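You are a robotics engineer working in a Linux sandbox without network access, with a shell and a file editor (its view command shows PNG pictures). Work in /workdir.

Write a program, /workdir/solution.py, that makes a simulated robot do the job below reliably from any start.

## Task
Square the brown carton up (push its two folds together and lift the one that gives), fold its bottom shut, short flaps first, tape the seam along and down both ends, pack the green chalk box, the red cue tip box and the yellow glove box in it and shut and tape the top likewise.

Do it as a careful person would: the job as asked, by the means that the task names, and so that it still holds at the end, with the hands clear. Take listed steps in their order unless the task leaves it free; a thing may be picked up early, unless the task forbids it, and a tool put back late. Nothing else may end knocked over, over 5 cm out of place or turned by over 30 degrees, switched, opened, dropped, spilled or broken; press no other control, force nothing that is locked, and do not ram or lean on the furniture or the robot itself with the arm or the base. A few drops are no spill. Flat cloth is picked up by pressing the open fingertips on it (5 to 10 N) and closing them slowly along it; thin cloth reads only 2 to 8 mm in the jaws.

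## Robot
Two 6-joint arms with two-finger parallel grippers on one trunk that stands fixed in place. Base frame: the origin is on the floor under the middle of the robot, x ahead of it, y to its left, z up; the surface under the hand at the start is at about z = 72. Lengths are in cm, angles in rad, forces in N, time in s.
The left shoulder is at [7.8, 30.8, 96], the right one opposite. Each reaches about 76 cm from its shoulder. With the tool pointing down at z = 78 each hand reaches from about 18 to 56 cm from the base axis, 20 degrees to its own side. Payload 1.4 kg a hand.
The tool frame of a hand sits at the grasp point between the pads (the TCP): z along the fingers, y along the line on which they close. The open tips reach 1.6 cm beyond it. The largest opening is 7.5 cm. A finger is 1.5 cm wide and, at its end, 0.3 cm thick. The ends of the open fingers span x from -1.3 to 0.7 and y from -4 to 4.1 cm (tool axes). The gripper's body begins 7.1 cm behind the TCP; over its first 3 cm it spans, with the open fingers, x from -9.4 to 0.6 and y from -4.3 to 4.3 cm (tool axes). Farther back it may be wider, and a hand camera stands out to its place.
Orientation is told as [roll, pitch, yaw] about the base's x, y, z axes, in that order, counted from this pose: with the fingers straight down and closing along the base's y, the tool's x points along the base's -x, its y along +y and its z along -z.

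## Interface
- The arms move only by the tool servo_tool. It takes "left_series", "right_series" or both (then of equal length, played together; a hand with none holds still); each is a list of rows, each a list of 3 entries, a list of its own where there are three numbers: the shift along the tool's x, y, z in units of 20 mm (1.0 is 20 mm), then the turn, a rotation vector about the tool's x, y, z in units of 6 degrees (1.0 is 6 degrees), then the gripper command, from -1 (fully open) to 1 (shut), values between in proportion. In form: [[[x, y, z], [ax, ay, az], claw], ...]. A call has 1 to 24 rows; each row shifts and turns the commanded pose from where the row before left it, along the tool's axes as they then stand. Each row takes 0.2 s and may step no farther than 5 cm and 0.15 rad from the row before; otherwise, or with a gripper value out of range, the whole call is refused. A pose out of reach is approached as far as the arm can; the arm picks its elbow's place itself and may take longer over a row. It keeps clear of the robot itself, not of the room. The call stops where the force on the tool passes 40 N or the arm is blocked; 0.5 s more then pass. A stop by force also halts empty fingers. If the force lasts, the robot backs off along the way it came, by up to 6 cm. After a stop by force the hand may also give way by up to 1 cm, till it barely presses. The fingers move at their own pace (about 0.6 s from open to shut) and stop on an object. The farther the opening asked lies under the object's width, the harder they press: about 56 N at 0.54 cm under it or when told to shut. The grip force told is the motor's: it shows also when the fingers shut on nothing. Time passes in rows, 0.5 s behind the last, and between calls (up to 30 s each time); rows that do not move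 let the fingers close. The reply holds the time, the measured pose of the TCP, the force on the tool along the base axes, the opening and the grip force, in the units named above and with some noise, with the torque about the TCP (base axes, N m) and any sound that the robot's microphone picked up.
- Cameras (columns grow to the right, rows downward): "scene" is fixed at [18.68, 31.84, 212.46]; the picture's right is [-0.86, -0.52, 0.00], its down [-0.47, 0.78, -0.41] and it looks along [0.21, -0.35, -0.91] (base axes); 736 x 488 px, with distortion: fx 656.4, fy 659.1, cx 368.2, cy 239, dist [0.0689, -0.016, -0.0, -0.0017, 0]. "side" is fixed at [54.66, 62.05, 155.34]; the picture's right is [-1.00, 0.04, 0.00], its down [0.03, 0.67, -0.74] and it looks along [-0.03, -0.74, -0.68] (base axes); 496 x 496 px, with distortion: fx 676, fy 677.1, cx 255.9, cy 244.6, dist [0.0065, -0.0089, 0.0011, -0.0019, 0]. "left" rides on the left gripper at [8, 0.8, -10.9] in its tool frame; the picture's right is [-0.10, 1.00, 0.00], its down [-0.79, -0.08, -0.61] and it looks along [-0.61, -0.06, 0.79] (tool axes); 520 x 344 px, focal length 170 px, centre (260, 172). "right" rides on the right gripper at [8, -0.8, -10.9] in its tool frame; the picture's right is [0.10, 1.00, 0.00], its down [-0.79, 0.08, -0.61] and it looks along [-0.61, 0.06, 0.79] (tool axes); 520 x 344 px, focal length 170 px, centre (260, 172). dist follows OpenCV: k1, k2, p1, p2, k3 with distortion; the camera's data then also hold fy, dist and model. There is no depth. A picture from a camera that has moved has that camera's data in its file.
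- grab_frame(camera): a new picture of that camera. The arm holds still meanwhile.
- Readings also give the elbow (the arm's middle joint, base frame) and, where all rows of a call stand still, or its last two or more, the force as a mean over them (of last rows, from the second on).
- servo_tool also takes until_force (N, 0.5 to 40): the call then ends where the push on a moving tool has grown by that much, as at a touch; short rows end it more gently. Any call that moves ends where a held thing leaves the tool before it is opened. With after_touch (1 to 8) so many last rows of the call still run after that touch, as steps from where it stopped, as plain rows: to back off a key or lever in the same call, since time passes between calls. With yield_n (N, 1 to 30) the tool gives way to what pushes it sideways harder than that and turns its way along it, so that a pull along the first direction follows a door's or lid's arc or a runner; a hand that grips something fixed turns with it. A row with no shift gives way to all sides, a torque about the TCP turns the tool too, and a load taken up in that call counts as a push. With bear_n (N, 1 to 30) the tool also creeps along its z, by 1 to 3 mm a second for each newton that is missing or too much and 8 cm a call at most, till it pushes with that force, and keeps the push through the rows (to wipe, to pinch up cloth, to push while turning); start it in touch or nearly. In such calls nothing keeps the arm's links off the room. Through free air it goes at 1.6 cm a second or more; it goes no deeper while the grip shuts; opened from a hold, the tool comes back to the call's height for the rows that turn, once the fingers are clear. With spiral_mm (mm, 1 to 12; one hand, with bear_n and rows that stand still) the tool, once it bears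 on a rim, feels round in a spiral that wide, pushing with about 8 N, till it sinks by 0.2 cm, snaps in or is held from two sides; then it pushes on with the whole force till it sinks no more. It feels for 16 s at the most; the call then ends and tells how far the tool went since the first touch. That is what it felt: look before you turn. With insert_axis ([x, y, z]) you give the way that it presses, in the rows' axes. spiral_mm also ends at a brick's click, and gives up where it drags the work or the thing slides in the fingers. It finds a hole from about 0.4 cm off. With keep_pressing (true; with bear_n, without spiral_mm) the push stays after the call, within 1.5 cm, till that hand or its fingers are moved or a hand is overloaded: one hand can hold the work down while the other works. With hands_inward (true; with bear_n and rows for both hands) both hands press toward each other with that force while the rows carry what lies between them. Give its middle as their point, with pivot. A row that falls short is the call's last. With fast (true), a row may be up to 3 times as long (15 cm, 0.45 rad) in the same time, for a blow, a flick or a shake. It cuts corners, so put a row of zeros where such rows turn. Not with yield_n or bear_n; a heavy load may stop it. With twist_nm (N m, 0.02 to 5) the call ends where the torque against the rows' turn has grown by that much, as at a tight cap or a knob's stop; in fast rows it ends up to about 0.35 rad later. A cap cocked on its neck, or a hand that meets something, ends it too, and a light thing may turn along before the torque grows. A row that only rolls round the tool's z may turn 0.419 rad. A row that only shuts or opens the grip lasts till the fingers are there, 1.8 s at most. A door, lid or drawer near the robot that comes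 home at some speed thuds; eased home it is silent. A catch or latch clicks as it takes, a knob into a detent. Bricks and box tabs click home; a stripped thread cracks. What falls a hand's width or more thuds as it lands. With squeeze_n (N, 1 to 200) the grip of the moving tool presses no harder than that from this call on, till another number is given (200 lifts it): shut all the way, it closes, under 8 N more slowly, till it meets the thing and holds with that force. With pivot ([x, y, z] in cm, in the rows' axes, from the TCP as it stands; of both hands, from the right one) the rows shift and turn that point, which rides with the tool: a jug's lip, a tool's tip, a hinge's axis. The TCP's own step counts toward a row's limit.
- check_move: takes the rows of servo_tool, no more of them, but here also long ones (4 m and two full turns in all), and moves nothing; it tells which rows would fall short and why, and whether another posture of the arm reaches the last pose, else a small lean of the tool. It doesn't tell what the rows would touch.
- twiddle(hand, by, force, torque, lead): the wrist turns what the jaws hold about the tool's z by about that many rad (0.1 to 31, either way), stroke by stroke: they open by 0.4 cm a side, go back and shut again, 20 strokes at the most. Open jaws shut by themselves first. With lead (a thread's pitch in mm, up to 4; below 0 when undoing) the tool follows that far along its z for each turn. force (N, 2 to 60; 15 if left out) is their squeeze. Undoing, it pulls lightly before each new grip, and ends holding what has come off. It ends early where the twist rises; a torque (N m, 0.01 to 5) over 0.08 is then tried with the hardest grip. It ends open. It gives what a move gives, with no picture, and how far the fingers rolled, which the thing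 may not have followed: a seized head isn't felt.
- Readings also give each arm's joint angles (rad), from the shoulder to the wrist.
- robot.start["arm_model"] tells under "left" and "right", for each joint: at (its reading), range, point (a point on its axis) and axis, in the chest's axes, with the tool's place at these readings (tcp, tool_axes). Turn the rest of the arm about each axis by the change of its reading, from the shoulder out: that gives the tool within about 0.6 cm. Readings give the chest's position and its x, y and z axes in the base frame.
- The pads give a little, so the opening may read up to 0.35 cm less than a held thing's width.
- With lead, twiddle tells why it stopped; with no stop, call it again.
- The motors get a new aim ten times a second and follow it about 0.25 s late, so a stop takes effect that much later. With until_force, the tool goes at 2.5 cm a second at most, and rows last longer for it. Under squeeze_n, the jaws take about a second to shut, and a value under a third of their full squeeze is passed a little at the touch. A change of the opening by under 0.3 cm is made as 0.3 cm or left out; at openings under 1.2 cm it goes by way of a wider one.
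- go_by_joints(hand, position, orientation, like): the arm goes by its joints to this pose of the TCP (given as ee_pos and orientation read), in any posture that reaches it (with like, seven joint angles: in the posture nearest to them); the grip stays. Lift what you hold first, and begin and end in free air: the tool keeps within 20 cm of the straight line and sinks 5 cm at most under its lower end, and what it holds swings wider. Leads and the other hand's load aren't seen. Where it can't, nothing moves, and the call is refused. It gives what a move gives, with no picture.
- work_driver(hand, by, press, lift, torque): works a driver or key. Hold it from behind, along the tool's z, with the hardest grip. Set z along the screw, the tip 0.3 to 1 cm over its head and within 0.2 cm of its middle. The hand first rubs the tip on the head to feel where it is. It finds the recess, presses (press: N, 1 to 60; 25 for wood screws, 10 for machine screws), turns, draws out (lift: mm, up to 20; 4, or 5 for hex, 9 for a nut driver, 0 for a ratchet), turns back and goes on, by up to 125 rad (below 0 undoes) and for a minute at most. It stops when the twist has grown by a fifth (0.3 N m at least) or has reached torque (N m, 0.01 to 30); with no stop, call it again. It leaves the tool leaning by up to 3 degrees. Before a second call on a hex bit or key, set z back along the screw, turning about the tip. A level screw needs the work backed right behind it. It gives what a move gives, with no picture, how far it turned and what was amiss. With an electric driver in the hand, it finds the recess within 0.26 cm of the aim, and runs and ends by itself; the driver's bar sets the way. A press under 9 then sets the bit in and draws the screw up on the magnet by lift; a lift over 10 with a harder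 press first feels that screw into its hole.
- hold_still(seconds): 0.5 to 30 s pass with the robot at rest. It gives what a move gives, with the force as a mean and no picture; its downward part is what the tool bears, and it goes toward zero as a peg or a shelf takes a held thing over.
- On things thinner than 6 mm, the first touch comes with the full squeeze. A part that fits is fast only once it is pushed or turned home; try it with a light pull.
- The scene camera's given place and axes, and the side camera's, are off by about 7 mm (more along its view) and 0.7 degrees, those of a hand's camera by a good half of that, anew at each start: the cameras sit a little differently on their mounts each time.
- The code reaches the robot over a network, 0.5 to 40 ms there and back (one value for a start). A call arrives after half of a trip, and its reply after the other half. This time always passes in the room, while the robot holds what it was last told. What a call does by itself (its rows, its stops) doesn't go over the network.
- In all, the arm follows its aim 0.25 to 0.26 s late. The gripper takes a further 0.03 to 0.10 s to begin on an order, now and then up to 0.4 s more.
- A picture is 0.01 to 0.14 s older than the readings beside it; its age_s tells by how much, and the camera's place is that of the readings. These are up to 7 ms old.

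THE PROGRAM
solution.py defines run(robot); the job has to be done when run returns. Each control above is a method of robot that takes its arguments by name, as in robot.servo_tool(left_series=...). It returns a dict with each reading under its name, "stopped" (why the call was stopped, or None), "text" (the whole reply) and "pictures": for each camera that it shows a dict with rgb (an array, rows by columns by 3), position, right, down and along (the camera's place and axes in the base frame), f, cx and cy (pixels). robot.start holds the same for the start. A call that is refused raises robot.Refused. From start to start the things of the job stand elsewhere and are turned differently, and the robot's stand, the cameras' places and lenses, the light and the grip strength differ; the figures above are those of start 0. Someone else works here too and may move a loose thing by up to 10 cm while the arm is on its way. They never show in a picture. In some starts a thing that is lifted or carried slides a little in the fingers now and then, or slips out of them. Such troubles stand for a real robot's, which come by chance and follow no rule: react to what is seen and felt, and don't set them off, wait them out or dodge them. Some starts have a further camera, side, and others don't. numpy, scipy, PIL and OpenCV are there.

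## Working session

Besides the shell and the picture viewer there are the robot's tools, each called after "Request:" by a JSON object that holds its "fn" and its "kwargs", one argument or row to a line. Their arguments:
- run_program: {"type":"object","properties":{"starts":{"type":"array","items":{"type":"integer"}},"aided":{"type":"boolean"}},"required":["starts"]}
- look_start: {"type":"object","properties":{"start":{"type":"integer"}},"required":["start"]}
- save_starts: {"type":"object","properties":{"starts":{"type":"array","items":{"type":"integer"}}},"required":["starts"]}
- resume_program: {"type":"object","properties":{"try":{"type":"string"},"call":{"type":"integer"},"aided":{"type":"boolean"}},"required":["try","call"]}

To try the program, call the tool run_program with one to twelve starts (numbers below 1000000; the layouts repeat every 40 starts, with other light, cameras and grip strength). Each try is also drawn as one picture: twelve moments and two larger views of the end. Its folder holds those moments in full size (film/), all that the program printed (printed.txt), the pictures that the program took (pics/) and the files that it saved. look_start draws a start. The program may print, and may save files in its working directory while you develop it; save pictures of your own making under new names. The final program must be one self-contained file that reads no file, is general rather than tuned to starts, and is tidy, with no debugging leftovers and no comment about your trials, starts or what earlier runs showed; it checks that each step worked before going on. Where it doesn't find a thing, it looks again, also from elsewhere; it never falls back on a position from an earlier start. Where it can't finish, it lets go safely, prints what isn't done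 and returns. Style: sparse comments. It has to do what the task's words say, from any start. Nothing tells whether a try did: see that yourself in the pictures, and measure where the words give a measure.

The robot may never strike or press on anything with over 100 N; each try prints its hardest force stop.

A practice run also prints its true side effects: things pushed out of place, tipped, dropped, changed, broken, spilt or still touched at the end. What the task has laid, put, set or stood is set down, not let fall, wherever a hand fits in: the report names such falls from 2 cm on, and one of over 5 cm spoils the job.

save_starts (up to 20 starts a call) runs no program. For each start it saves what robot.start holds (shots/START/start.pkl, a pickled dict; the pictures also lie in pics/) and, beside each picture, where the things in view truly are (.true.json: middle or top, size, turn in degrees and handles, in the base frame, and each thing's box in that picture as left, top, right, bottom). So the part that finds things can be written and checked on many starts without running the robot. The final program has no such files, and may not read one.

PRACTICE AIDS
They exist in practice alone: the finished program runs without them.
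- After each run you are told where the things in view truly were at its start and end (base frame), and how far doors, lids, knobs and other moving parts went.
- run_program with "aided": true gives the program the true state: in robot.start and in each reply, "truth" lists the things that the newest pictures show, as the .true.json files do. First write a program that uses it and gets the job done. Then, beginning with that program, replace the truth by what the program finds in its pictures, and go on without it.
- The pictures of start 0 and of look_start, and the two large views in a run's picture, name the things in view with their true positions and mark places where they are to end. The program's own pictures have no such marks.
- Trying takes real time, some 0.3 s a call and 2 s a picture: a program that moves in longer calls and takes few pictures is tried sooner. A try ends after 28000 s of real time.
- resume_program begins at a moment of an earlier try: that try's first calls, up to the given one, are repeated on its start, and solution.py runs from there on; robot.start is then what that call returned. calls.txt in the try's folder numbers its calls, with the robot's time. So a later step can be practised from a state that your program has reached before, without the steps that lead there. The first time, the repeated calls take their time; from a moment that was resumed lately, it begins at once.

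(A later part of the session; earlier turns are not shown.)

```bash
cd /workdir; cat src/f_steps.py | head -330
```

```text
# ---------------------------------------------------------------- opening the carton

# A step as planned: the least room it leaves, where the hands begin, the action, and the room that a lone hand takes.
Plan = namedtuple('Plan', 'room ready act sweep cost', defaults=(NOTHING, 0))
FREE = Way(force=0 * Z)


def lone(options, ready, act):
    return Plan(options.room[0], ready, act, np.vstack([hulls[0] for hulls in options.hulls]), options.cost[0])


def better(plans):
    return max(plans, key=lambda plan: worth(plan.room) - plan.cost)


def dragging(carton, goal, blocks):
    """Both hands press on the flat carton and draw it toward a pose."""
    options, tracks = {}, {}
    poses, up = [carton.but(x) for x in [carton.x[:3]] + carton.toward(goal, 4)], 15 * np.sin(carton.x[3] * DEG) * Z
    for h, along in (('left', (-8, -3, 2)), ('right', (12, 17, 22))):
        R = tacky(cone(-Z, (15, 35, 55), 8))
        i, s, t = combinations(range(len(R)), along, (-3.5, 3.5))
        spots = np.c_[s, t, np.interp(s, [-11, 4], [.8, 1.3])]
        tracks[h] = R[i], [tcp(place(pose.at, pose.axes, spots), R[i], -Z) for pose in poses]
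        options[h] = rate(h, [Stage(P + 1.2 * Z, R[i], blocks, 0, -9 * Z) for P in tracks[h][1][::2]],
                          .03 * abs(s - 7.5 + 12 * -SIDE[h]) + R[i, 2, 2] + 1)
    *picks, spare = pair(options['left'], options['right'], [(k, k) for k in range(3)])
    tracks = {h: (tracks[h][0][i], np.array(tracks[h][1])[:, i]) for h, i in zip(HANDS, picks)}

    def act(arms):
        arms.move(step=1, **{h: Way(P[0] + Z) for h, (_, P) in tracks.items()})
        arms.move(step=.4, **{h: Way(P[0], force=-9 * Z) for h, (_, P) in tracks.items()})
        arms.move(step=.7, **{h: [Way(q, force=-9 * Z + 4.5 * (q - p) / max(norm(q - p), .5)) for p, q in zip(P, P[1:])]
                              for h, (_, P) in tracks.items()})
        arms.move(**{h: [Way(force=-6 * Z), Way(P[-1] + Z, force=0 * Z), Way(P[-1] + 4 * Z + up)] for h, (_, P) in tracks.items()})
        return poses[-1]

    return Plan(spare, {h: Way(P[0] + 3 * Z + up, R, 0) for h, (R, P) in tracks.items()}, act)


def near_fold(carton, angle):
    e = carton.axes[:, 0]
    return carton.at + 11 * e + .4 * Z + 15 * tilted(e, Z, angle)


def strength(h, P, R, push):
    """How hard a hand can push before its joints lag too far."""
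    return MOST_LEAD / norm(spring(h, chain(h, joints(h, P, R)[0]), push + 0 * P), axis=-1)


def squaring(carton, blocks, higher=0, squeeze=32):
    """The fingertips push the two folds together, and the right one lifts the fold that gives.

    That takes least force with the tips' leading edges level with the creases. So the tips stand on the table, leaning
    as far as puts those edges there, and the right one then stays in the notch that opens at its fold."""
    e, t, _ = carton.axes.T
    L = cone(-Z, (25, 35, 45, 55), 24)
    lead, low, vague = nose(L, e, .8)
    far = carton.at - 11 * e + low[:, None] * Z - lead
    bears = strength('left', far, L, e) + 4
    stop = rate('left', [Stage(far - 2 * e + Z, L, blocks), Stage(far - e + Z, L, blocks + carton.but(85, 3).blocks(), 0, 24 * e)],
                10 * np.maximum(abs(low - .38) - .06, 0) + 8 * vague + np.maximum(squeeze - bears, 0) / 3)
    lean, side, roll = combinations((12, 18, 24, 30, 36), np.arange(-40, 41, 10), np.arange(0, 360, 15))
    R = {a: frame(tilted(tilted(-Z, -e, np.interp(a, [20, 60], [1, 0]) * (lean - 12) + 12), t, side), x=tilted(-t, -e, roll))
         for a in (2, 14, 20, 30, 40, 55, 70, 82)}
    lead, over, vague = nose(R[2], -e, 1.3)
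    close, edge = carton.at + 26 * e + over[:, None] * Z - lead, apply(np.swapaxes(R[2], 1, 2), lead)
    P = {a: near_fold(carton, a) - .2 * Z * (a > 25) - apply(R[a], edge) for a in R}
    pushes = strength('right', P[14], R[14], -e)
    lift = rate('right', [Stage(close + 2 * e + .8 * Z, R[2], blocks), Stage(P[14], R[14], blocks, 0, -28 * e)]
                + [Stage(P[a], R[a], blocks) for a in (40, 82)],
                8 * vague + 4 * np.maximum(abs(over - .85 - higher) - .07, 0) + 8 * np.maximum(over - .92 - higher, 0)
                + abs(side) / 100 + np.maximum(squeeze - pushes, 0) / 3)
    i, j, spare = pair(stop, lift, [(0, 0)] + [(1, k) for k in range(4)])
    first, folds, squeeze = {'left': L[i], 'right': R[2][j]}, {'left': far[i], 'right': close[j]}, min(squeeze, bears[i], pushes[j])
    feet, hover = {h: folds[h] + 2.3 * SIDE[h] * e for h in HANDS}, .85 + higher - over[j]

    def act(arms):
        def given():
            tips = [p + Q @ (first[h].T @ (carton.at + s * e - folds[h])) for h, s in (('left', -11), ('right', 26))
                    for p, Q in [arms.pose(h)]]
            return 37 - norm(tips[0] - tips[1])

        def arc(*stations):
            pushes = [f * unit(carton.at - 11 * e - near_fold(carton, a)) for a, f in stations]
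            arms.move(step=1, left=[Way(force=-.9 * (push @ e) * e - 5 * Z) for push in pushes],
                      right=[Way(P[a][j] + error['right'], R[a][j], force=push) for (a, _), push in zip(stations, pushes)])

        arms.move(step=1, **{h: Way(p + 1.6 * Z) for h, p in feet.items()})
        arms.move(step=.3, **{h: Way(p - .2 * Z, force=-3 * Z) for h, p in feet.items()})
        error = {h: (arms.pose(h)[0] - p + .1 * Z) * Z for h, p in feet.items()}
        if max(abs(error[h][2]) for h in HANDS) > 1.2:
            raise Trouble('a fingertip has not come down on the table')
        start, down = {h: folds[h] + error[h] for h in HANDS}, -3 * Z * (hover < .15)
        start['right'] += hover * Z * (hover >= .15)
        arms.move(step=.4, left=Way(start['left'], force=e - 4 * Z), right=Way(start['right'], force=down - e))
        arms.move(left=[Way(force=7 * e - 5 * Z), Way(force=13 * e - 5 * Z)], right=[Way(force=down - 7 * e), Way(force=down - 14 * e)])
        before = given()
        if before > 3.5:
            raise Trouble('a fingertip has slipped over its fold')
        arms.move(step=.5, left=[Way(), Way(force=(squeeze - 3) * e - 6 * Z)],
                  right=[Way(start['right'] + 1.5 * Z), Way(start['right'] + 3 * Z, force=-squeeze * (e + .08 * Z))])
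        arms.wait(2.5)
        arc((20, 22), (30, 15), (40, 12))
        if not .8 < given() - before < 6:
            arms.move(step=1, left=[Way(), FREE], right=[Way(start['right'] + .5 * Z, first['right'], force=-10 * e), FREE])
            raise Trouble('the folds do not give')
        arc((55, 9), (70, 7), (82, 5))
        arms.wait(3)
        arc((70, 2), (55, 1), (40, 0))
        arms.move(left=Way(feet['left'] + 3 * Z, force=0 * Z), right=Way(P[30][j] + 3.5 * e, R[40][j]))
        return carton.but(30, 3)

    cost = stop.cost[stop.index == i][0] + lift.cost[lift.index == j][0]
    return Plan(min(spare, max(2.2 - .6 * cost, -1)), {h: Way(feet[h] + 4 * Z, first[h], 0) for h in HANDS}, act)


def on_end_wall(carton, R, angle, gap):
    """The TCP for a finger that leans on the near end wall, or on the fold above it while the wall overhangs."""
    e = carton.axes[:, 0]
    finger = np.maximum(angle, np.arctan2(-R[..., 2, 2], -R[..., 2] @ e) / DEG)
    return tcp(near_fold(carton, angle) - 1.8 * tilted(e, Z, finger) + gap * tilted(-Z, e, finger), R)


def overfolding(carton, blocks):
    """The left hand pins a flap while the right one pushes the walls past square, so that they stay square."""
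    (e, t, _), rest = carton.axes.T, min(carton.x[3], 80)
    L, off = near(frame(t - Z, x=e), 32)
    i, along = combinations(range(len(L)), (-2, 1, 4))
    L, pins = L[i], tcp(carton.at + along[:, None] * e - 11.2 * t + .4 * Z, L[i], -Z)
    walls = blocks + carton.but(rest, 3).blocks()
    pin = rate('left', [Stage(pins + 1.2 * Z - 5 * L[..., 2], L, walls),
                        Stage(pins + 1.2 * Z, L, walls + carton.but(137, 3).blocks(), 0, -10 * Z)], off[i] + abs(along - 1) / 15)
    lean, side, roll = combinations((9, 20, 30), np.arange(-30, 31, 10), (-15, 0, 15, 30, 45))
    R = frame(tilted(tilted(-Z, -e, lean), t, side), x=tilted(-t, -e, roll))
    push = rate('right', [Stage(on_end_wall(carton, R, a, gap), R, blocks + carton.but(a, 3).blocks())
                          for a, gap in ((rest, 3), (90, 2), (112, 2), (135, 2))], lean / 60 + abs(side) / 50 + abs(roll) / 90)
    i, j, spare = pair(pin, push, [(0, 0)] + [(1, k) for k in range(4)])
    L, pin, R = L[i], pins[i], R[j]

    def arc(angles, force):
        return [Way(on_end_wall(carton, R, a, .5), force=force * tilted(Z, -e, max(a, 90))) for a in angles]

    def act(arms):
        arms.move(step=1.2, left=Way(pin + Z), right=Way(on_end_wall(carton, R, rest, 1)))
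        arms.move(step=.4, left=Way(pin, force=-10 * Z))
        arms.move(step=1.2, right=arc(np.linspace(rest + 5, 135, 12), 3))
        arms.wait(6)
        arms.move(step=1.5, right=arc(range(125, 74, -10), 0) + [Way(on_end_wall(carton, R, 75, 3) + 2 * Z)])
        arms.move(left=[Way(pin + Z, force=0 * Z), Way(pin + Z - 5 * L[:, 2])])
        return carton.but(87, 3)

    return Plan(spare, {'left': Way(pin + Z - 5 * L[:, 2], L, 0), 'right': Way(on_end_wall(carton, R, rest, 3), R, 0)}, act)


def carry(arms, h, ways):
    """Pinch a flap at the first way, take it through the others and let go."""
    arms.move(step=1.5, **{h: ways[0]})
    arms.grip(h, 0, 25)
    if arms.width(h) > 1.5:
        raise Trouble('the fingers have not closed on the flap')
    arms.move(step=1, swing=.06, **{h: ways[1:-2]})
    arms.move(step=.5, swing=.05, **{h: ways[-2:]})
    arms.grip(h, 3.5)
    arms.withdraw(h)


def standing_up(carton, goal, blocks, safe):
    """One hand takes an end flap, tips the carton up, bottom uppermost, and drags it square toward the goal."""
    (e, t, _), middle, plans = carton.axes.T, carton.at + 7.7 * Z, []
    corners = SIGNS[:, 1:] * [11.4, 12.55, 7.7] @ carton.axes.T
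    edges = np.vstack([(corners + corners[np.arange(8) ^ k]) / 2 for k in (0, 1, 2, 4)])
    for h in HANDS:
        g, whole = SIDE[h], wrap(goal[2] - carton.x[2], 180)
        yaws = np.unique(np.r_[whole * np.linspace(0, 1, 6), (whole - 180 * np.sign(whole)) * np.linspace(0, 1, 6)])
        lean, flip, yaw, share, aside = combinations((30, 45, 60), (1, -1), yaws, (1, .5, 0), (0, -4, 4))
        R = frame(tilted(-Z, t, lean), y=flip[:, None] * e)
        pinch = g * 11 * e + 7 / np.tan(carton.x[3] * DEG) * e - 9.6 * t - .7 * Z
        end = carton.at + share[:, None] * (vec(*goal[:2], TABLE) - carton.at) + aside[:, None] * t
        drag = g * np.cross(heading(carton.x[2] + yaw), Z)

        def pose(angle, at, up):
            Q = turn(Z, yaw * np.clip((angle - 40) / 50, 0, 1)) @ turn(-e, angle)
            return at + (12.55 * np.sin(angle * DEG) + 7.7 * np.cos(angle * DEG) + up) * Z, Q

        poses = [pose(a, carton.at + (end - 4 * drag - carton.at) * a / 90, max(a - 78, 0) / 8) for a in range(0, 91, 10)]
        poses += [pose(90, end - 4 * drag, 0), pose(90, end + 2 * drag, 0)]
        P, Rs = [m + Q @ pinch for m, Q in poses], [Q @ R for _, Q in poses]
        swept = np.concatenate([place(m, Q, edges) for m, Q in poses[2::2] + poses[-1:]], 1)
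        cost = (norm(end[:, :2] - goal[:2], axis=1) / 2 + abs(wrap(yaw - whole, 180)) / 8 + abs(lean - 45) / 30
                + 15 * intrusion(swept, blocks[1:]) + 30 * np.maximum(-safe(swept[:, -len(edges):]), 0))
        options = rate(h, [Stage(P[0] - 7 * R[..., 2], R, blocks + carton.blocks(), 5)]
                       + [Stage(P[k], Rs[k], blocks) for k in (0, 3, 6, 9, 10, 11)], cost, 1)
        i = options.index[0]
        ways = [Way(p[i], Q[i]) for p, Q in zip(P, Rs)]

        def act(arms, h=h, ways=ways, x=(*end[i, :2], carton.x[2] + yaw[i])):
            carry(arms, h, ways)
            return Standing([*x, 0, 0, 0, 0, 0])

        plans.append(lone(options, {h: Way(ways[0].p - 7 * R[i, :, 2], R[i], 5)}, act))
    return better(plans)


def shifting(carton, goal, blocks, safe):
    """One hand takes a standing flap and drags the carton toward the goal, at last in the way that squares it."""
    plans, whole, goal = [], wrap(goal[2] - carton.x[2], 180), vec(*goal[:2], TABLE)
    flaps = [k for k in range(4) if abs(carton.x[4 + k]) < 25]
    squares = 0 if carton.upright or carton.x[4:6].min() > 30 else -1 if carton.x[3] > 5 else 1
    for h in HANDS:
        for k in flaps:
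            d = carton.side(k)[0]
            lean, flip, share, turned = combinations(np.arange(-60, 61, 15), (1, -1), (1, .6, .3, 0), np.linspace(0, 1, 5))
            R = frame(tilted(-Z, np.cross(d, Z), lean), y=flip[:, None] * d)
            pinch = tcp(carton.on_flap(k, carton.x[4 + k], 4.5, .1)[0], R) - carton.at
            end, yaw = carton.at + share[:, None] * (goal - carton.at), whole * turned
            drag = turn(Z, yaw) @ np.cross(d, Z) * squares * (1.5 if k < 2 else -1)
            poses = [(carton.at + (end - 4 * drag - carton.at) * u, turn(Z, yaw * u)) for u in np.linspace(0, 1, 5)]
            poses += [(end + u * drag, turn(Z, yaw)) for u in (0, 1.5)]
            P, Rs = [m + apply(Q, pinch) for m, Q in poses], [Q @ R for _, Q in poses]
            passed = [np.c_[m[:, :2], carton.x[2] + bearing(Q[..., 0])] for m, Q in poses[1:]]
            cost = (norm(end - goal, axis=1) / 2 + abs(yaw - whole) / 8 + abs(lean) / 60 + 2 * abs(squares) * (k < 2)
                    + 15 * carton.meeting(passed, blocks[1:]) + 30 * np.maximum(-safe(carton.outline(passed[-1])), 0))
            others = blocks + [b for n, b in enumerate(carton.blocks()) if n != 4 + k]
            options = rate(h, [Stage(P[0] - 5 * R[..., 2], R, others, 4.5), Stage(P[0], R, others, 4.5)]
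                           + [Stage(P[n], Rs[n], blocks) for n in (2, 4, 6)], cost, 1)
            i = options.index[0]
            ways = [Way(p[i], Q[i]) for p, Q in zip(P, Rs)]

            def act(arms, h=h, ways=ways, x=(*end[i, :2], carton.x[2] + yaw[i])):
                carry(arms, h, ways)
                return carton.but(x)

            plans.append(lone(options, {h: Way(ways[0].p - 5 * R[i, :, 2], R[i], 4.5)}, act))
    if not plans:
        raise Trouble('no flap stands up to drag the carton by')
    return better(plans)


# ---------------------------------------------------------------- folding and taping

def bend(arms, h, d, at, first=0, backed=True):
    """Push a flap in along its arc, as hard as its crease asks for; the other hand bears against that."""
    force = 4
    for angle in np.linspace(first, 90, 2 + int(85 - first) // 15)[1:]:
        way, face, along = at(angle), tilted(d, Z, angle), tilted(Z, -d, angle)
        push = -face if way.force is None else way.force
        for _ in range(4):
            arms.move(step=.7, **{h: way._replace(force=force * push), OTHER[h]: Way(force=-force * backed * (push @ d) * d)})
            off, before = arms.pose(h)[0] - arms.goal(h)[0], force
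            lag = 5.5 * np.arctan2(-off @ push, 5.5 + off @ along)
            force = np.clip(force + .8 * lag / arms.give(h, unit(push)) / (push @ push), 1, 12)
            if lag < .8 or force < before + 1:
                break
        if lag > (1 if angle > 70 else 1.8) or norm(off) > 3.5:
            raise Trouble('a flap does not go down')


def over_end(carton, k, R, aside, angle, opening=7.5, gap=.2):
    """The TCP for the inner finger to push short flap k; past 90 degrees the jaws straddle the end wall."""
    d, crease = carton.side(k)
    y = R[..., 1] * np.sign(R[..., 1] @ d)[..., None]
    aside = np.cross(d, Z) * np.asarray(aside)[..., None]
    if angle > 90:
        return tcp(crease + (.4 + gap) * d - 3.5 * Z + aside - y * opening / 2 + y * Z * opening, R)
    point = carton.on_flap(k, angle, np.interp(angle, [0, 90], [6, 5.3]), gap + .4)[0]
    return tcp(point + aside + y * (opening / 2 + .3 * np.cos(angle * DEG)), R)


def folding_shorts(carton, blocks):
    """Each hand folds a short flap in, and then both clamp them far past flat, so that they stay down.

    The right hand steadies the carton for the first flap, and that flap, held between the walls, keeps it square."""
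    options, found, end = {}, {}, {'left': 0, 'right': 1}
    walls, steady = blocks + carton.blocks()[6:8], carton.x[5] < 12
    for h, k in end.items():
        d = carton.side(k)[0]
        side, lean, flip, aside = combinations(np.arange(-40, 41, 5), (0, 8, 16), (1, -1), range(-3, 4))
        square = turn(d, side) @ frame(-Z, y=flip[:, None] * d)
        R = turn(np.cross(Z, d), lean) @ square
        pinch = tcp(carton.on_flap(k, 0, 4.5, .2)[0], square)
        stages = [Stage(over_end(carton, k, R, aside, *at), R, walls, 7.5)
                  for at in ((0, 7.5, 2.5), (45, 7.5, 1), (90, 7.5, .5), (150, 2.6, 0))]
        if h == 'right':
            stages += [Stage(pinch - back * square[..., 2], square, walls, 4) for back in (0, 5)]
        options[h], found[h] = rate(h, stages, (lean + 12 * abs(aside)) / 50 + abs(side) / 80), (R, aside, square, pinch)
    *picks, spare = pair(options['left'], options['right'], [(0, 5), (2, 4), (3, 4), (3, 0), (3, 2), (3, 3), (2, 2)])
    found = {h: [column[i] for column in found[h]] for h, i in zip(HANDS, picks)}
    square, pinch = found['right'][2:]

    def at(h, angle, opening=7.5, gap=.2, up=0):
        R, aside = found[h][:2]
        return Way(over_end(carton, end[h], R, aside, angle, opening, gap) + up * Z, R, opening)

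    def push(arms, h, backed):
        arms.move(step=1.2, **{h: at(h, 0, gap=.8)})
        carton.x[4 + end[h]] = 30
        bend(arms, h, carton.side(end[h])[0], lambda angle: at(h, angle), 0, backed)
        arms.move(step=.6, **{h: [at(h, 110, 7.5, 1.8, 1.5)._replace(force=-5 * Z), at(h, 110, 6.2, .2, 1.2)]})
        if (arms.pose(h)[0] - arms.goal(h)[0])[2] > 1.5:
            raise Trouble('the fingers do not get over an end wall')

    def act(arms):
        if steady:
            arms.move(step=1.2, right=Way(pinch))
            arms.grip('right', 0, 30)
        push(arms, 'left', steady)
        if steady:
            arms.grip('right', 4)
            wait = at('right', 0, gap=2.5)
            arms.move(right=[Way(pinch - 5 * square[:, 2]), wait._replace(p=wait.p - 3 * wait.R[:, 2]), wait])
        push(arms, 'right', True)
        arms.move(step=.6, **{h: at(h, 125, 5.6, .2)._replace(force=-3 * Z) for h in HANDS})
        arms.move(rows=6, **{h: at(h, 150, 2.6, 0)._replace(force=0 * Z) for h in HANDS})
        arms.wait(6)
        arms.move(rows=4, **{h: at(h, 125, 6, 1) for h in HANDS})
        arms.move(step=1, **{h: [at(h, 90), at(h, 90, up=4)] for h in HANDS})
        return carton.but([92, 92], 4)

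    return Plan(spare, {'left': at('left', 0, gap=2.5), 'right': Way(pinch - 5 * square[:, 2], square, 4) if steady
                        else at('right', 0, gap=2.5)}, act)


def folding_long(carton, k, blocks):
    """One hand folds a long flap down and holds it there; the other one backs the opposite wall.

    The finger leans over the flap's edge and so bears down on it, since a level push would tip the carton."""
    h, (d, _), rest = HANDS[k - 2], carton.side(k), np.clip(carton.x[4 + k], -20, 60)
```

```bash
cd /workdir; cat src/f_steps.py | tail -n +331
```

```text
    R, S = cone(-Z, (0, 10, 20, 30, 40, 50)), cone(-Z, (15, 30, 45, 60, 75))
    wall = carton.side(k ^ 1)[1] - .4 * d - 1.5 * Z

    def at(R, back, angle, gap=.2):
        R = turn(np.cross(Z, d), back * np.clip((angle - 15) / 75, 0, 1)) @ R
        (point, face), along = carton.on_flap(k, angle, 5.3, gap), tilted(Z, -d, angle)
        less, out, more = (jut(R, face, along, span)[..., None] for span in (1, 2.2, 2.8))
        return Way(tcp(point + out * face, R), R, 0, -face - (more - less) / 1.8 * along)

    i, back = combinations(range(len(R)), (0, 20, 40))
    R, slope = R[i], -at(R, 0, 0).force[i, 2]
    push = rate(h, [Stage(*at(R, back, a, gap)[:2], blocks + carton.but(a, 4 + k).blocks())
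                    for a, gap in ((rest, 3.5), (rest, 1.2), (60, 1.2), (90, 1.2))],
                R[:, 2, 2] + 1 + back / 80 + 10 * np.maximum(abs(slope - .85) - .25, 0))
    backs = rate(OTHER[h], [Stage(tcp(wall - gap * d, S, d), S, blocks + carton.blocks()) for gap in (3.5, 1)], (S[:, 2, 2] + 1) / 2)
    i, j, spare = pair(push, backs, [(0, 0), (1, 1), (2, 1), (3, 1)])
    hand, S = partial(at, R[i], back[i]), S[j]
    stop = tcp(wall, S, d)

    def act(arms):
        arms.move(step=1.2, **{h: Way(hand(rest, .8).p), OTHER[h]: Way(stop)})
        carton.x[4 + k] = max(rest, 20)
        try:
            bend(arms, h, d, hand, rest)
        except Trouble:
            if carton.x[4 + (k ^ 1)] < 30:
                carton.x[4:6] = 75
            raise
        arms.wait(6)
        arms.move(step=1, **{h: [hand(a, gap)._replace(force=0 * Z) for a, gap in ((75, .2), (60, .2), (45, .2), (30, .2), (25, 2.5))]})
        arms.move(**{OTHER[h]: Way(stop - 3 * d)})
        return carton.but(50, 4 + k)

    return Plan(spare, {h: hand(rest, 3.5), OTHER[h]: Way(stop - 3.5 * d, S, 0)}, act)


# In the gun's axes: its weight's centre, balls round it, and the pose of the hand that holds it.
BALANCE = vec(-2.5, -1.2, 2)
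GUN_BALLS = vec([10.4, -5.9, 2.9, 3.1], [6.2, -2.8, 2.9, 4], [-17.7, -2.6, 2.9, 2], [-12.7, -2.6, 2.9, 2],
                *(np.r_[2.9 * Z + 2.9 * heading(a), 3.6] for a in range(0, 360, 60)))
HOLD = vec(-9, -2.6, 2.3), frame(tilted(-Z, X, 20), x=X)


def gun_load(hold):
    p, R = hold
    return Load(4.6, (BALANCE - p) @ R, np.c_[(GUN_BALLS[:, :3] - p) @ R, GUN_BALLS[:, 3]])


def taping(carton, blocks, hold=HOLD):
    """The left hand holds the flaps down while the gun goes up the far end, along the seam and down the near end."""
    u, v, top = carton.side(0)[0], carton.side(2)[0], carton.at + carton.top * Z
    roller, shut = (ROLLER - hold[0]) @ hold[1], blocks + carton.but([90] * 4, 4).blocks()

    def gun(along, up, pitch, forward=0, down=0):
        point, R = top + along * u + up * Z, frame(-v, x=tilted(-u, -Z, pitch)) @ hold[1]
        return Way(point - R @ roller, R, None, forward * u - down * Z, point)

    path = ((-15, 1, 84), (-14.5, -3.3, 84), (-12.5, 1.6, 84), (-5, 1.6, 78), (0, 1.6, 68), (4, 1.6, 60), (9, 1.6, 50),
            (13, 1, 46), (12.6, -3, 46), (12.6, -3, 64), (15.5, -3, 64), (16.5, 7, 64))
    right = rate('right', [Stage(*gun(*at)[:2], blocks + [PLATE], 2, 0 * Z, gun_load(hold).balls) for at in path])
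    twist, lean, flip = combinations(np.arange(-40, 41, 10), np.arange(-50, 51, 10), (1, -1))
    across = heading(bearing(v) + twist)
    A, B = frame(tilted(-Z, np.cross(across, Z), lean), y=flip[:, None] * across), tacky(cone(-Z, (25, 35, 45, 55)))
    a, b = tcp(top + 7 * u, A, -Z), tcp(top + 2 * u + 5.5 * v, B, -Z)
    beside = rate('left', [Stage(b + 3 * Z, B, shut), Stage(b + 1.2 * Z, B, shut, 0, -20 * Z)], B[:, 2, 2] + 1, 200)
    j, _, second = pair(beside, right, [(0, 3)] + [(1, k) for k in range(3, len(path))])
    B, b, swing = B[j], b[j], rotvec(np.swapaxes(A, 1, 2) @ B[j])
    both = rate('left', [Stage(a + 6.5 * Z, A, shut, 6), Stage(a + 1.2 * Z, A, shut, 6, -16 * Z)]
                + [Stage(a + k * (b - a) + 3 * Z, A @ turn(swing, k / DEG), shut) for k in (.25, .5, .75)],
                abs(twist) / 50 + abs(lean) / 80 + (abs(A[:, 2, 0]) > .55) + norm(swing, axis=1) / 4, 150)
    i, _, first = pair(both, right, [(0, 0), (0, 3), (2, 3), (3, 3), (4, 3)] + [(1, k) for k in range(4)])
    A, a, slant = A[i], a[i], np.cos(twist[i] * DEG)
    wide = np.clip((17.3 - 15 * np.sin(carton.x[6:].min() * DEG)) / slant, 5, 7.5)

    def act(arms):
        def roll(*places):
            arms.move(step=.6, right=[gun(*at) for at in places])
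            p, R = arms.pose('right')
            return (p + R @ roller - top) @ np.array([u, Z]).T

        arms.move(step=.7, left=[Way(a + 2 * Z), Way(a, None, 5 / slant, -4 * Z), Way(force=-16 * Z)])
        if arms.pose('left')[0][2] > a[2] + 1.5:
            raise Trouble('the long flaps do not go down')
        arms.heard.clear()
        wall = roll((-14.5, -3.3, 84), (-12.6, -3.3, 84), (-12.6, -3.3, 84, 4.5), (-12.6, -.8, 84, 4.5))[0]
        for height in np.arange(0, 3.7, .4):
            along, up = roll((-12.6, height, 84, 4.5))
            if along > wall + 1.1:
                break
        level = roll((along + .5, up, 82, 0, 4), (along + .5, up, 82, 0, 7))[1]
        if level < -.3:
            raise Trouble('the roller has not come up onto the carton')
        level = np.clip(level, .8, 2.2)
        roll((-5, level, 78, 1, 7))
        arms.move(left=[Way(a + 3 * Z + v, force=0 * Z), Way(b + 2.5 * Z, B, 0)])
        arms.move(step=.6, left=[Way(b, force=-3 * Z), Way(force=-20 * Z)])
        roll((9, level, 50, 1, 7), (11, level, 46, 1, 5), (12.4, level, 46, 0, 3), (13.2, level - .6, 46, 0, 1),
             (13, level - 2, 46, 0, 1), (12.6, level - 2.2, 46, -4.5), (12.6, level - 4.6, 46, -4.5, 1))
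        roll(*((12.7, level - 4.6, pitch, -4.5, 1) for pitch in (52, 58, 64)))
        roll((15.5, level - 4.6, 64))
        arms.move(left=Way(b + 3 * Z, force=0 * Z))
        arms.move(step=1.5, right=gun(16.5, 7, 64))
        return carton.but([90, 90], 6)

    return Plan(min(first, second), {'left': Way(a + 7 * Z, A, wide), 'right': gun(*path[0])}, act)


def taking(gun, blocks):
    R, P = gun.axes @ HOLD[1], gun.at + gun.axes @ HOLD[0]
    options = rate('right', [Stage(P + 7 * Z, R, blocks, 4.5), Stage(P + .6 * Z, R, blocks, 4.5), Stage(P, R, blocks[1:], 4.5),
                             Stage(P + 9 * Z, R, blocks + [PLATE], 2, 0 * Z, gun_load(HOLD).balls)])

    def act(arms):
        arms.move(step=1.5, right=Way(P + 1.5 * Z))
        arms.move(step=.5, right=Way(P))
        arms.grip('right', 0)
        if not 1.2 < arms.width('right') < 2.6:
            raise Trouble('the fingers have not closed on the handle')
        arms.load['right'] = gun_load(HOLD)._replace(thing=gun, origin=Way(P, R, 5))
        arms.move(step=1, right=Way(P + 9 * Z))

    return lone(options, {'right': Way(P + 7 * Z, R, 4.5)}, act)


def press_and_drag(arms, h, p, shift, force=7):
    arms.move(step=1, **{h: Way(p + .8 * Z)})
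    arms.move(step=.4, **{h: Way(p, force=-3 * Z)})
    if arms.pose(h)[0][2] < p[2] - 1.3:
        raise Trouble('the fingertip has missed what it was to press on')
    arms.move(step=.9, **{h: [Way(force=-force * Z), Way(force=force * (.45 * unit(shift) - Z)), Way(p + shift)]})
    arms.move(**{h: [Way(force=-5 * Z), Way(p + shift + .7 * Z, force=0 * Z), Way(p + shift + 3 * Z)]})


def astray(gun, poses, goal, blocks):
    """The cost of a way on which the gun meets things or does not come to the goal."""
    return (norm(gun.middle(poses[-1]) - gun.middle(goal), axis=1) / 2 + ((poses[-1][:, 2] - goal[2]) / 20) ** 2
            + 20 * gun.meeting(poses, blocks[1:], .5))


def nudging(gun, goal, blocks):
    """Two fingertips press on the roll and drag the gun toward a pose."""
    way, out, lean, share, turned = combinations(np.arange(0, 360, 22.5), (0, 3.3, -3.3), (-28, -14, 0, 14, 28),
                                                 (1, .85, .7, .5, .25), (1, .6, .2))
    R = frame(tilted(-Z, heading(way), lean), x=heading(way))
    press = tcp(out[:, None] * heading(way) + 5.4 * Z, R, -Z)
    poses = [gun.x + u * np.c_[share, share, turned] * (goal - gun.x) for u in np.linspace(0, 1, 5)]
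    Q = [turn(Z, x[:, 2] - gun.x[2]) for x in poses]
    P, R = [x * [1, 1, 0] + TABLE * Z + apply(q, press) for x, q in zip(poses, Q)], [q @ R for q in Q]
    options = rate('right', [Stage(P[0] + 3 * Z, R[0], blocks + gun.blocks(), 6)]
                   + [Stage(P[k], R[k], blocks, 6, -8 * Z) for k in (0, 2, 4)],
                   astray(gun, poses, goal, blocks) + abs(out) / 3 + abs(lean) / 40, 1)
    ways = [Way(p[options.index[0]], r[options.index[0]]) for p, r in zip(P, R)]

    def act(arms):
        arms.move(step=1, right=Way(ways[0].p + Z))
        arms.move(step=.4, right=ways[0]._replace(force=-8 * Z))
        arms.move(step=.8, swing=.06, right=[b._replace(force=-8 * Z + 3 * (b.p - a.p) / max(norm(b.p - a.p), 1))
                                             for a, b in zip(ways, ways[1:])])
        arms.move(right=[Way(force=-5 * Z), Way(ways[-1].p + Z, force=0 * Z), Way(ways[-1].p + 3 * Z)])
        return gun.but(poses[-1][options.index[0]])

    return lone(options, {'right': Way(ways[0].p + 3 * Z, ways[0].R, 6)}, act)


def hauling(gun, goal, blocks):
    """Where the roll is out of reach, a fingertip presses on the roller's end; the gun trails it and turns as it must."""
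    R, start, arm = tacky(cone(-Z, (0, 20, 35), 12)), gun.at + gun.axes @ ROLLER + 2.6 * Z, gun.axes @ (ROLLER - BALANCE) * [1, 1, 0]
    way, far, i = combinations(np.arange(0, 360, 22.5), (3, 5, 8), range(len(R)))
    R, shift = R[i], far[:, None] * heading(way)
    yaw = gun.x[2] + np.cross(arm, shift)[:, 2] / (arm @ arm + 49) / DEG
    poses, P = np.c_[(start + shift - spin(2, yaw * DEG) @ ROLLER)[:, :2], yaw], tcp(start, R, -Z)
    under = np.maximum(3 - (abs(poses[:, :2] - PLATE[0, :2]) - PLATE[1:3].sum(0)[:2]).max(1), 0) * (goal[0] > gun.x[0] + 4)
    cost = astray(gun, [poses], goal, blocks) + 2 * under + 2 * R[:, 2, 2] + 4
    options = rate('right', [Stage(P + 2.5 * Z, R, blocks), Stage(P + Z, R, blocks + gun.blocks(), 0, -8 * Z),
                             Stage(P + shift, R, blocks, 0, -8 * Z)], cost, 1)
    i = options.index[0]

    def act(arms):
        press_and_drag(arms, 'right', P[i], shift[i])
        return gun.but(poses[i])

    return lone(options, {'right': Way(P[i] + 2.5 * Z, R[i], 0)}, act)


def turning_over(carton, blocks):
    """Two fingertips lift the carton by its long walls, off its middle, so that it swings over between them."""
    u, v = carton.side(0)[0], carton.side(2)[0]
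    pivot, options, found = carton.at + 8.7 * Z - 2 * u, {}, {}
    swing = [block(pivot + 6 * Z, 17 * u, 7.8 * v, 22 * Z)]
    for h in HANDS:
        out = -SIDE[h] * v
        R = cone(-out, (30, 40, 50, 60))
        P = tcp(pivot + 7.8 * out, R, -out)
        options[h] = rate(h, [Stage(P + gap * out + along * u + up * Z, R, blocks + swing, 0, -force * out) for gap, along, up, force
                              in ((3, 0, 0, 0), (1, 0, 0, 7), (1, -2, 12.8, 7), (1, 4, .5, 7))], 1 + R[..., 2] @ out, 100)
        found[h] = R, P, out
    *picks, spare = pair(options['left'], options['right'], [(k, k) for k in range(4)])
    found = {h: (found[h][0][i], found[h][1][i], found[h][2]) for h, i in zip(HANDS, picks)}

    def at(along, up, force=0, gap=0):
        return {h: Way(P + along * u + up * Z + gap * out, R, 0, -force * out) for h, (R, P, out) in found.items()}

    def act(arms):
        arms.move(step=1, **at(0, 0, 0, .5))
        for place_and_force in ((0, 0, 7), (0, 9, 7), (0, 9, 6), (-2, 12.8, 6)):
            arms.move(step=.6, **at(*place_and_force))
        arms.wait(2)
        for along, up in ((0, 8.3), (4, 4.3), (4, .5), (3, .3)):
            arms.move(step=.5, **at(along, up, 6))
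        arms.move(step=.7, **at(3, .3, 0, 3))
        return Standing([*(carton.at - u)[:2], carton.x[2], 0, 0, 0, 0, 0], True)

    return Plan(spare, at(0, 0, 0, 3), act)


# ---------------------------------------------------------------- the boxes

def sliding(box, goal, blocks):
    """A fingertip presses on a box and drags it; it presses behind the middle lest the box tip over."""
    shift, plans = vec(*goal[:2], TABLE) - box.at, []
    pull, R = unit(shift), tacky(cone(-Z, (0, 20, 35, 45, 55, 65), 24))
    P = tcp(box.at + box.height * Z - 1.3 * box.axes[:, 1] * np.clip(2 * pull @ box.axes[:, 1], -1, 1), R, -Z)
    for h in HANDS:
        options = rate(h, [Stage(P + 2.5 * Z, R, blocks), Stage(P + Z, R, blocks + box.blocks(), 0, -7 * Z)]
                       + [Stage(P + u * shift, R, blocks, 0, -7 * Z + 3 * pull) for u in (.5, 1)], 2 * R[:, 2, 2] + 2, 1)
        i = options.index[0]

        def act(arms, h=h, p=P[i]):
            press_and_drag(arms, h, p, shift, box.pressure)
            return box.but(goal[:2])

        plans.append(lone(options, {h: Way(P[i] + 2.5 * Z, R[i], 0)}, act))
    return better(plans)


def grasps(box, flip, lean, offset):
    """Poses of a hand that takes a box by its long sides."""
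    along = flip[:, None] * box.axes[:, 0]
    return box.at + (box.height - .2) * Z + offset[:, None] * along, frame(tilted(-Z, along, lean), x=along)


def picking(options, h, box, p, R, then):
    """The plan for picking a box up; its action tells the hand and what is to follow."""
    def act(arms):
        arms.move(step=1.2, **{h: Way(p)})
        arms.grip(h, 0, 15)
        if not 2.3 < arms.width(h) < 6.3:
            raise Trouble(f'the fingers have not closed on the {box.name}')
        spine = (box.at + box.height / 2 * Z - p + np.outer((-1, 0, 1), box.axes[:, 0]) * (box.size[0] / 2 - 2)) @ R
        arms.load[h] = Load(1.5, spine[1], np.c_[spine, [3.1] * 3], box, Way(p, R, 7.5))
        arms.move(step=1.5, **{h: Way(p + 6 * Z)})
        return h, *then

    return lone(options, {h: Way(p + 5 * Z, R, 7.5)}, act)


def lifting(box, goal, blocks):
    """A hand takes a box up so that it can set it down at the goal."""
    flip, turned, lean, offset = combinations((1, -1), (0, 180), np.arange(-40, 41, 10), (-2, 0, 2))
    (grasp, G), Q, plans = grasps(box, flip, lean, offset), turn(Z, goal[2] + turned - box.x[2]), []
    P, R = vec(*goal[:2], TABLE) + apply(Q, grasp - box.at), Q @ G
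    for h in HANDS:
        options = rate(h, [Stage(p + up * Z, r, blocks, 7.5) for p, r in ((grasp, G), (P, R)) for up in (0, 7)],
                       abs(lean) / 30 + abs(offset) / 8, 1)
        i = options.index[0]
        plans.append(picking(options, h, box, grasp[i], G[i], [Way(P[i], R[i], 7.5)]))
    return better(plans)


# How far from the middle line and how high each box is to lie: two side by side, and the third across them.
SLOTS = {'green': (3.1, .8), 'red': (-3.1, .8), 'yellow': (0, 3.8)}


def packing(carton, box, blocks):
    """A hand takes a box up so that it can lower it into the carton."""
    u, v, (aside, floor), plans = carton.side(0)[0], carton.side(2)[0], SLOTS[box.paint], []
    choices = (((-40, -30, -20, -10, 0, 10), (-2.5, 0, 2.5), (-2.4, -1.2, 0, 1.2, 2.4), (0, .5, 1)) if aside
               else ((-5, 0, 10), (2.9, 3.5), (0,), (0, 1)))
    flip, way, lean, offset, along, slant = combinations((1, -1), (1, -1), *choices)
    b, down = way[:, None] * (u if aside else v), tilted(-Z, np.sign(aside) * v, 10 if aside else 0)
    (grasp, G), R = grasps(box, flip, lean, offset), frame(tilted(down, b, lean), x=b)
    centre = apply(np.swapaxes(G, 1, 2), box.at + box.height / 2 * Z - grasp)
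    slot = carton.at + aside * v + along[:, None] * u + (floor + box.height / 2 + (.9 if aside else .5)) * Z + .3 * b * (not aside)
    rise = down / down[2] - (slant * np.tan(lean * DEG))[:, None] * b
    heights = np.linspace(0, 19 - floor, 6)
    P = [slot + k * rise - apply(R, centre) for k in heights]
    corners = np.stack([slot + k * rise + end * box.size[0] / 2 * b for k in heights[:-1] for end in (1, -1)], 1)
    cost = (abs(lean) / 30 + abs(offset) / 8 + abs(along) / 5
            + 30 * np.maximum((1 if aside else .4) - distance(corners, carton.blocks()[:8]).min(1), 0))
    walls = blocks + carton.blocks()[:8]
    for h in HANDS:
        options = rate(h, [Stage(grasp + up * Z, G, walls, 7.5) for up in (5, 0)]
                       + [Stage(p, R, walls, box.size[1]) for p in P], cost, 1)
        i = options.index[0]
        plans.append(picking(options, h, box, grasp[i], G[i], [[Way(p[i], R[i]) for p in P[::-1]]]))
    return better(plans)
```

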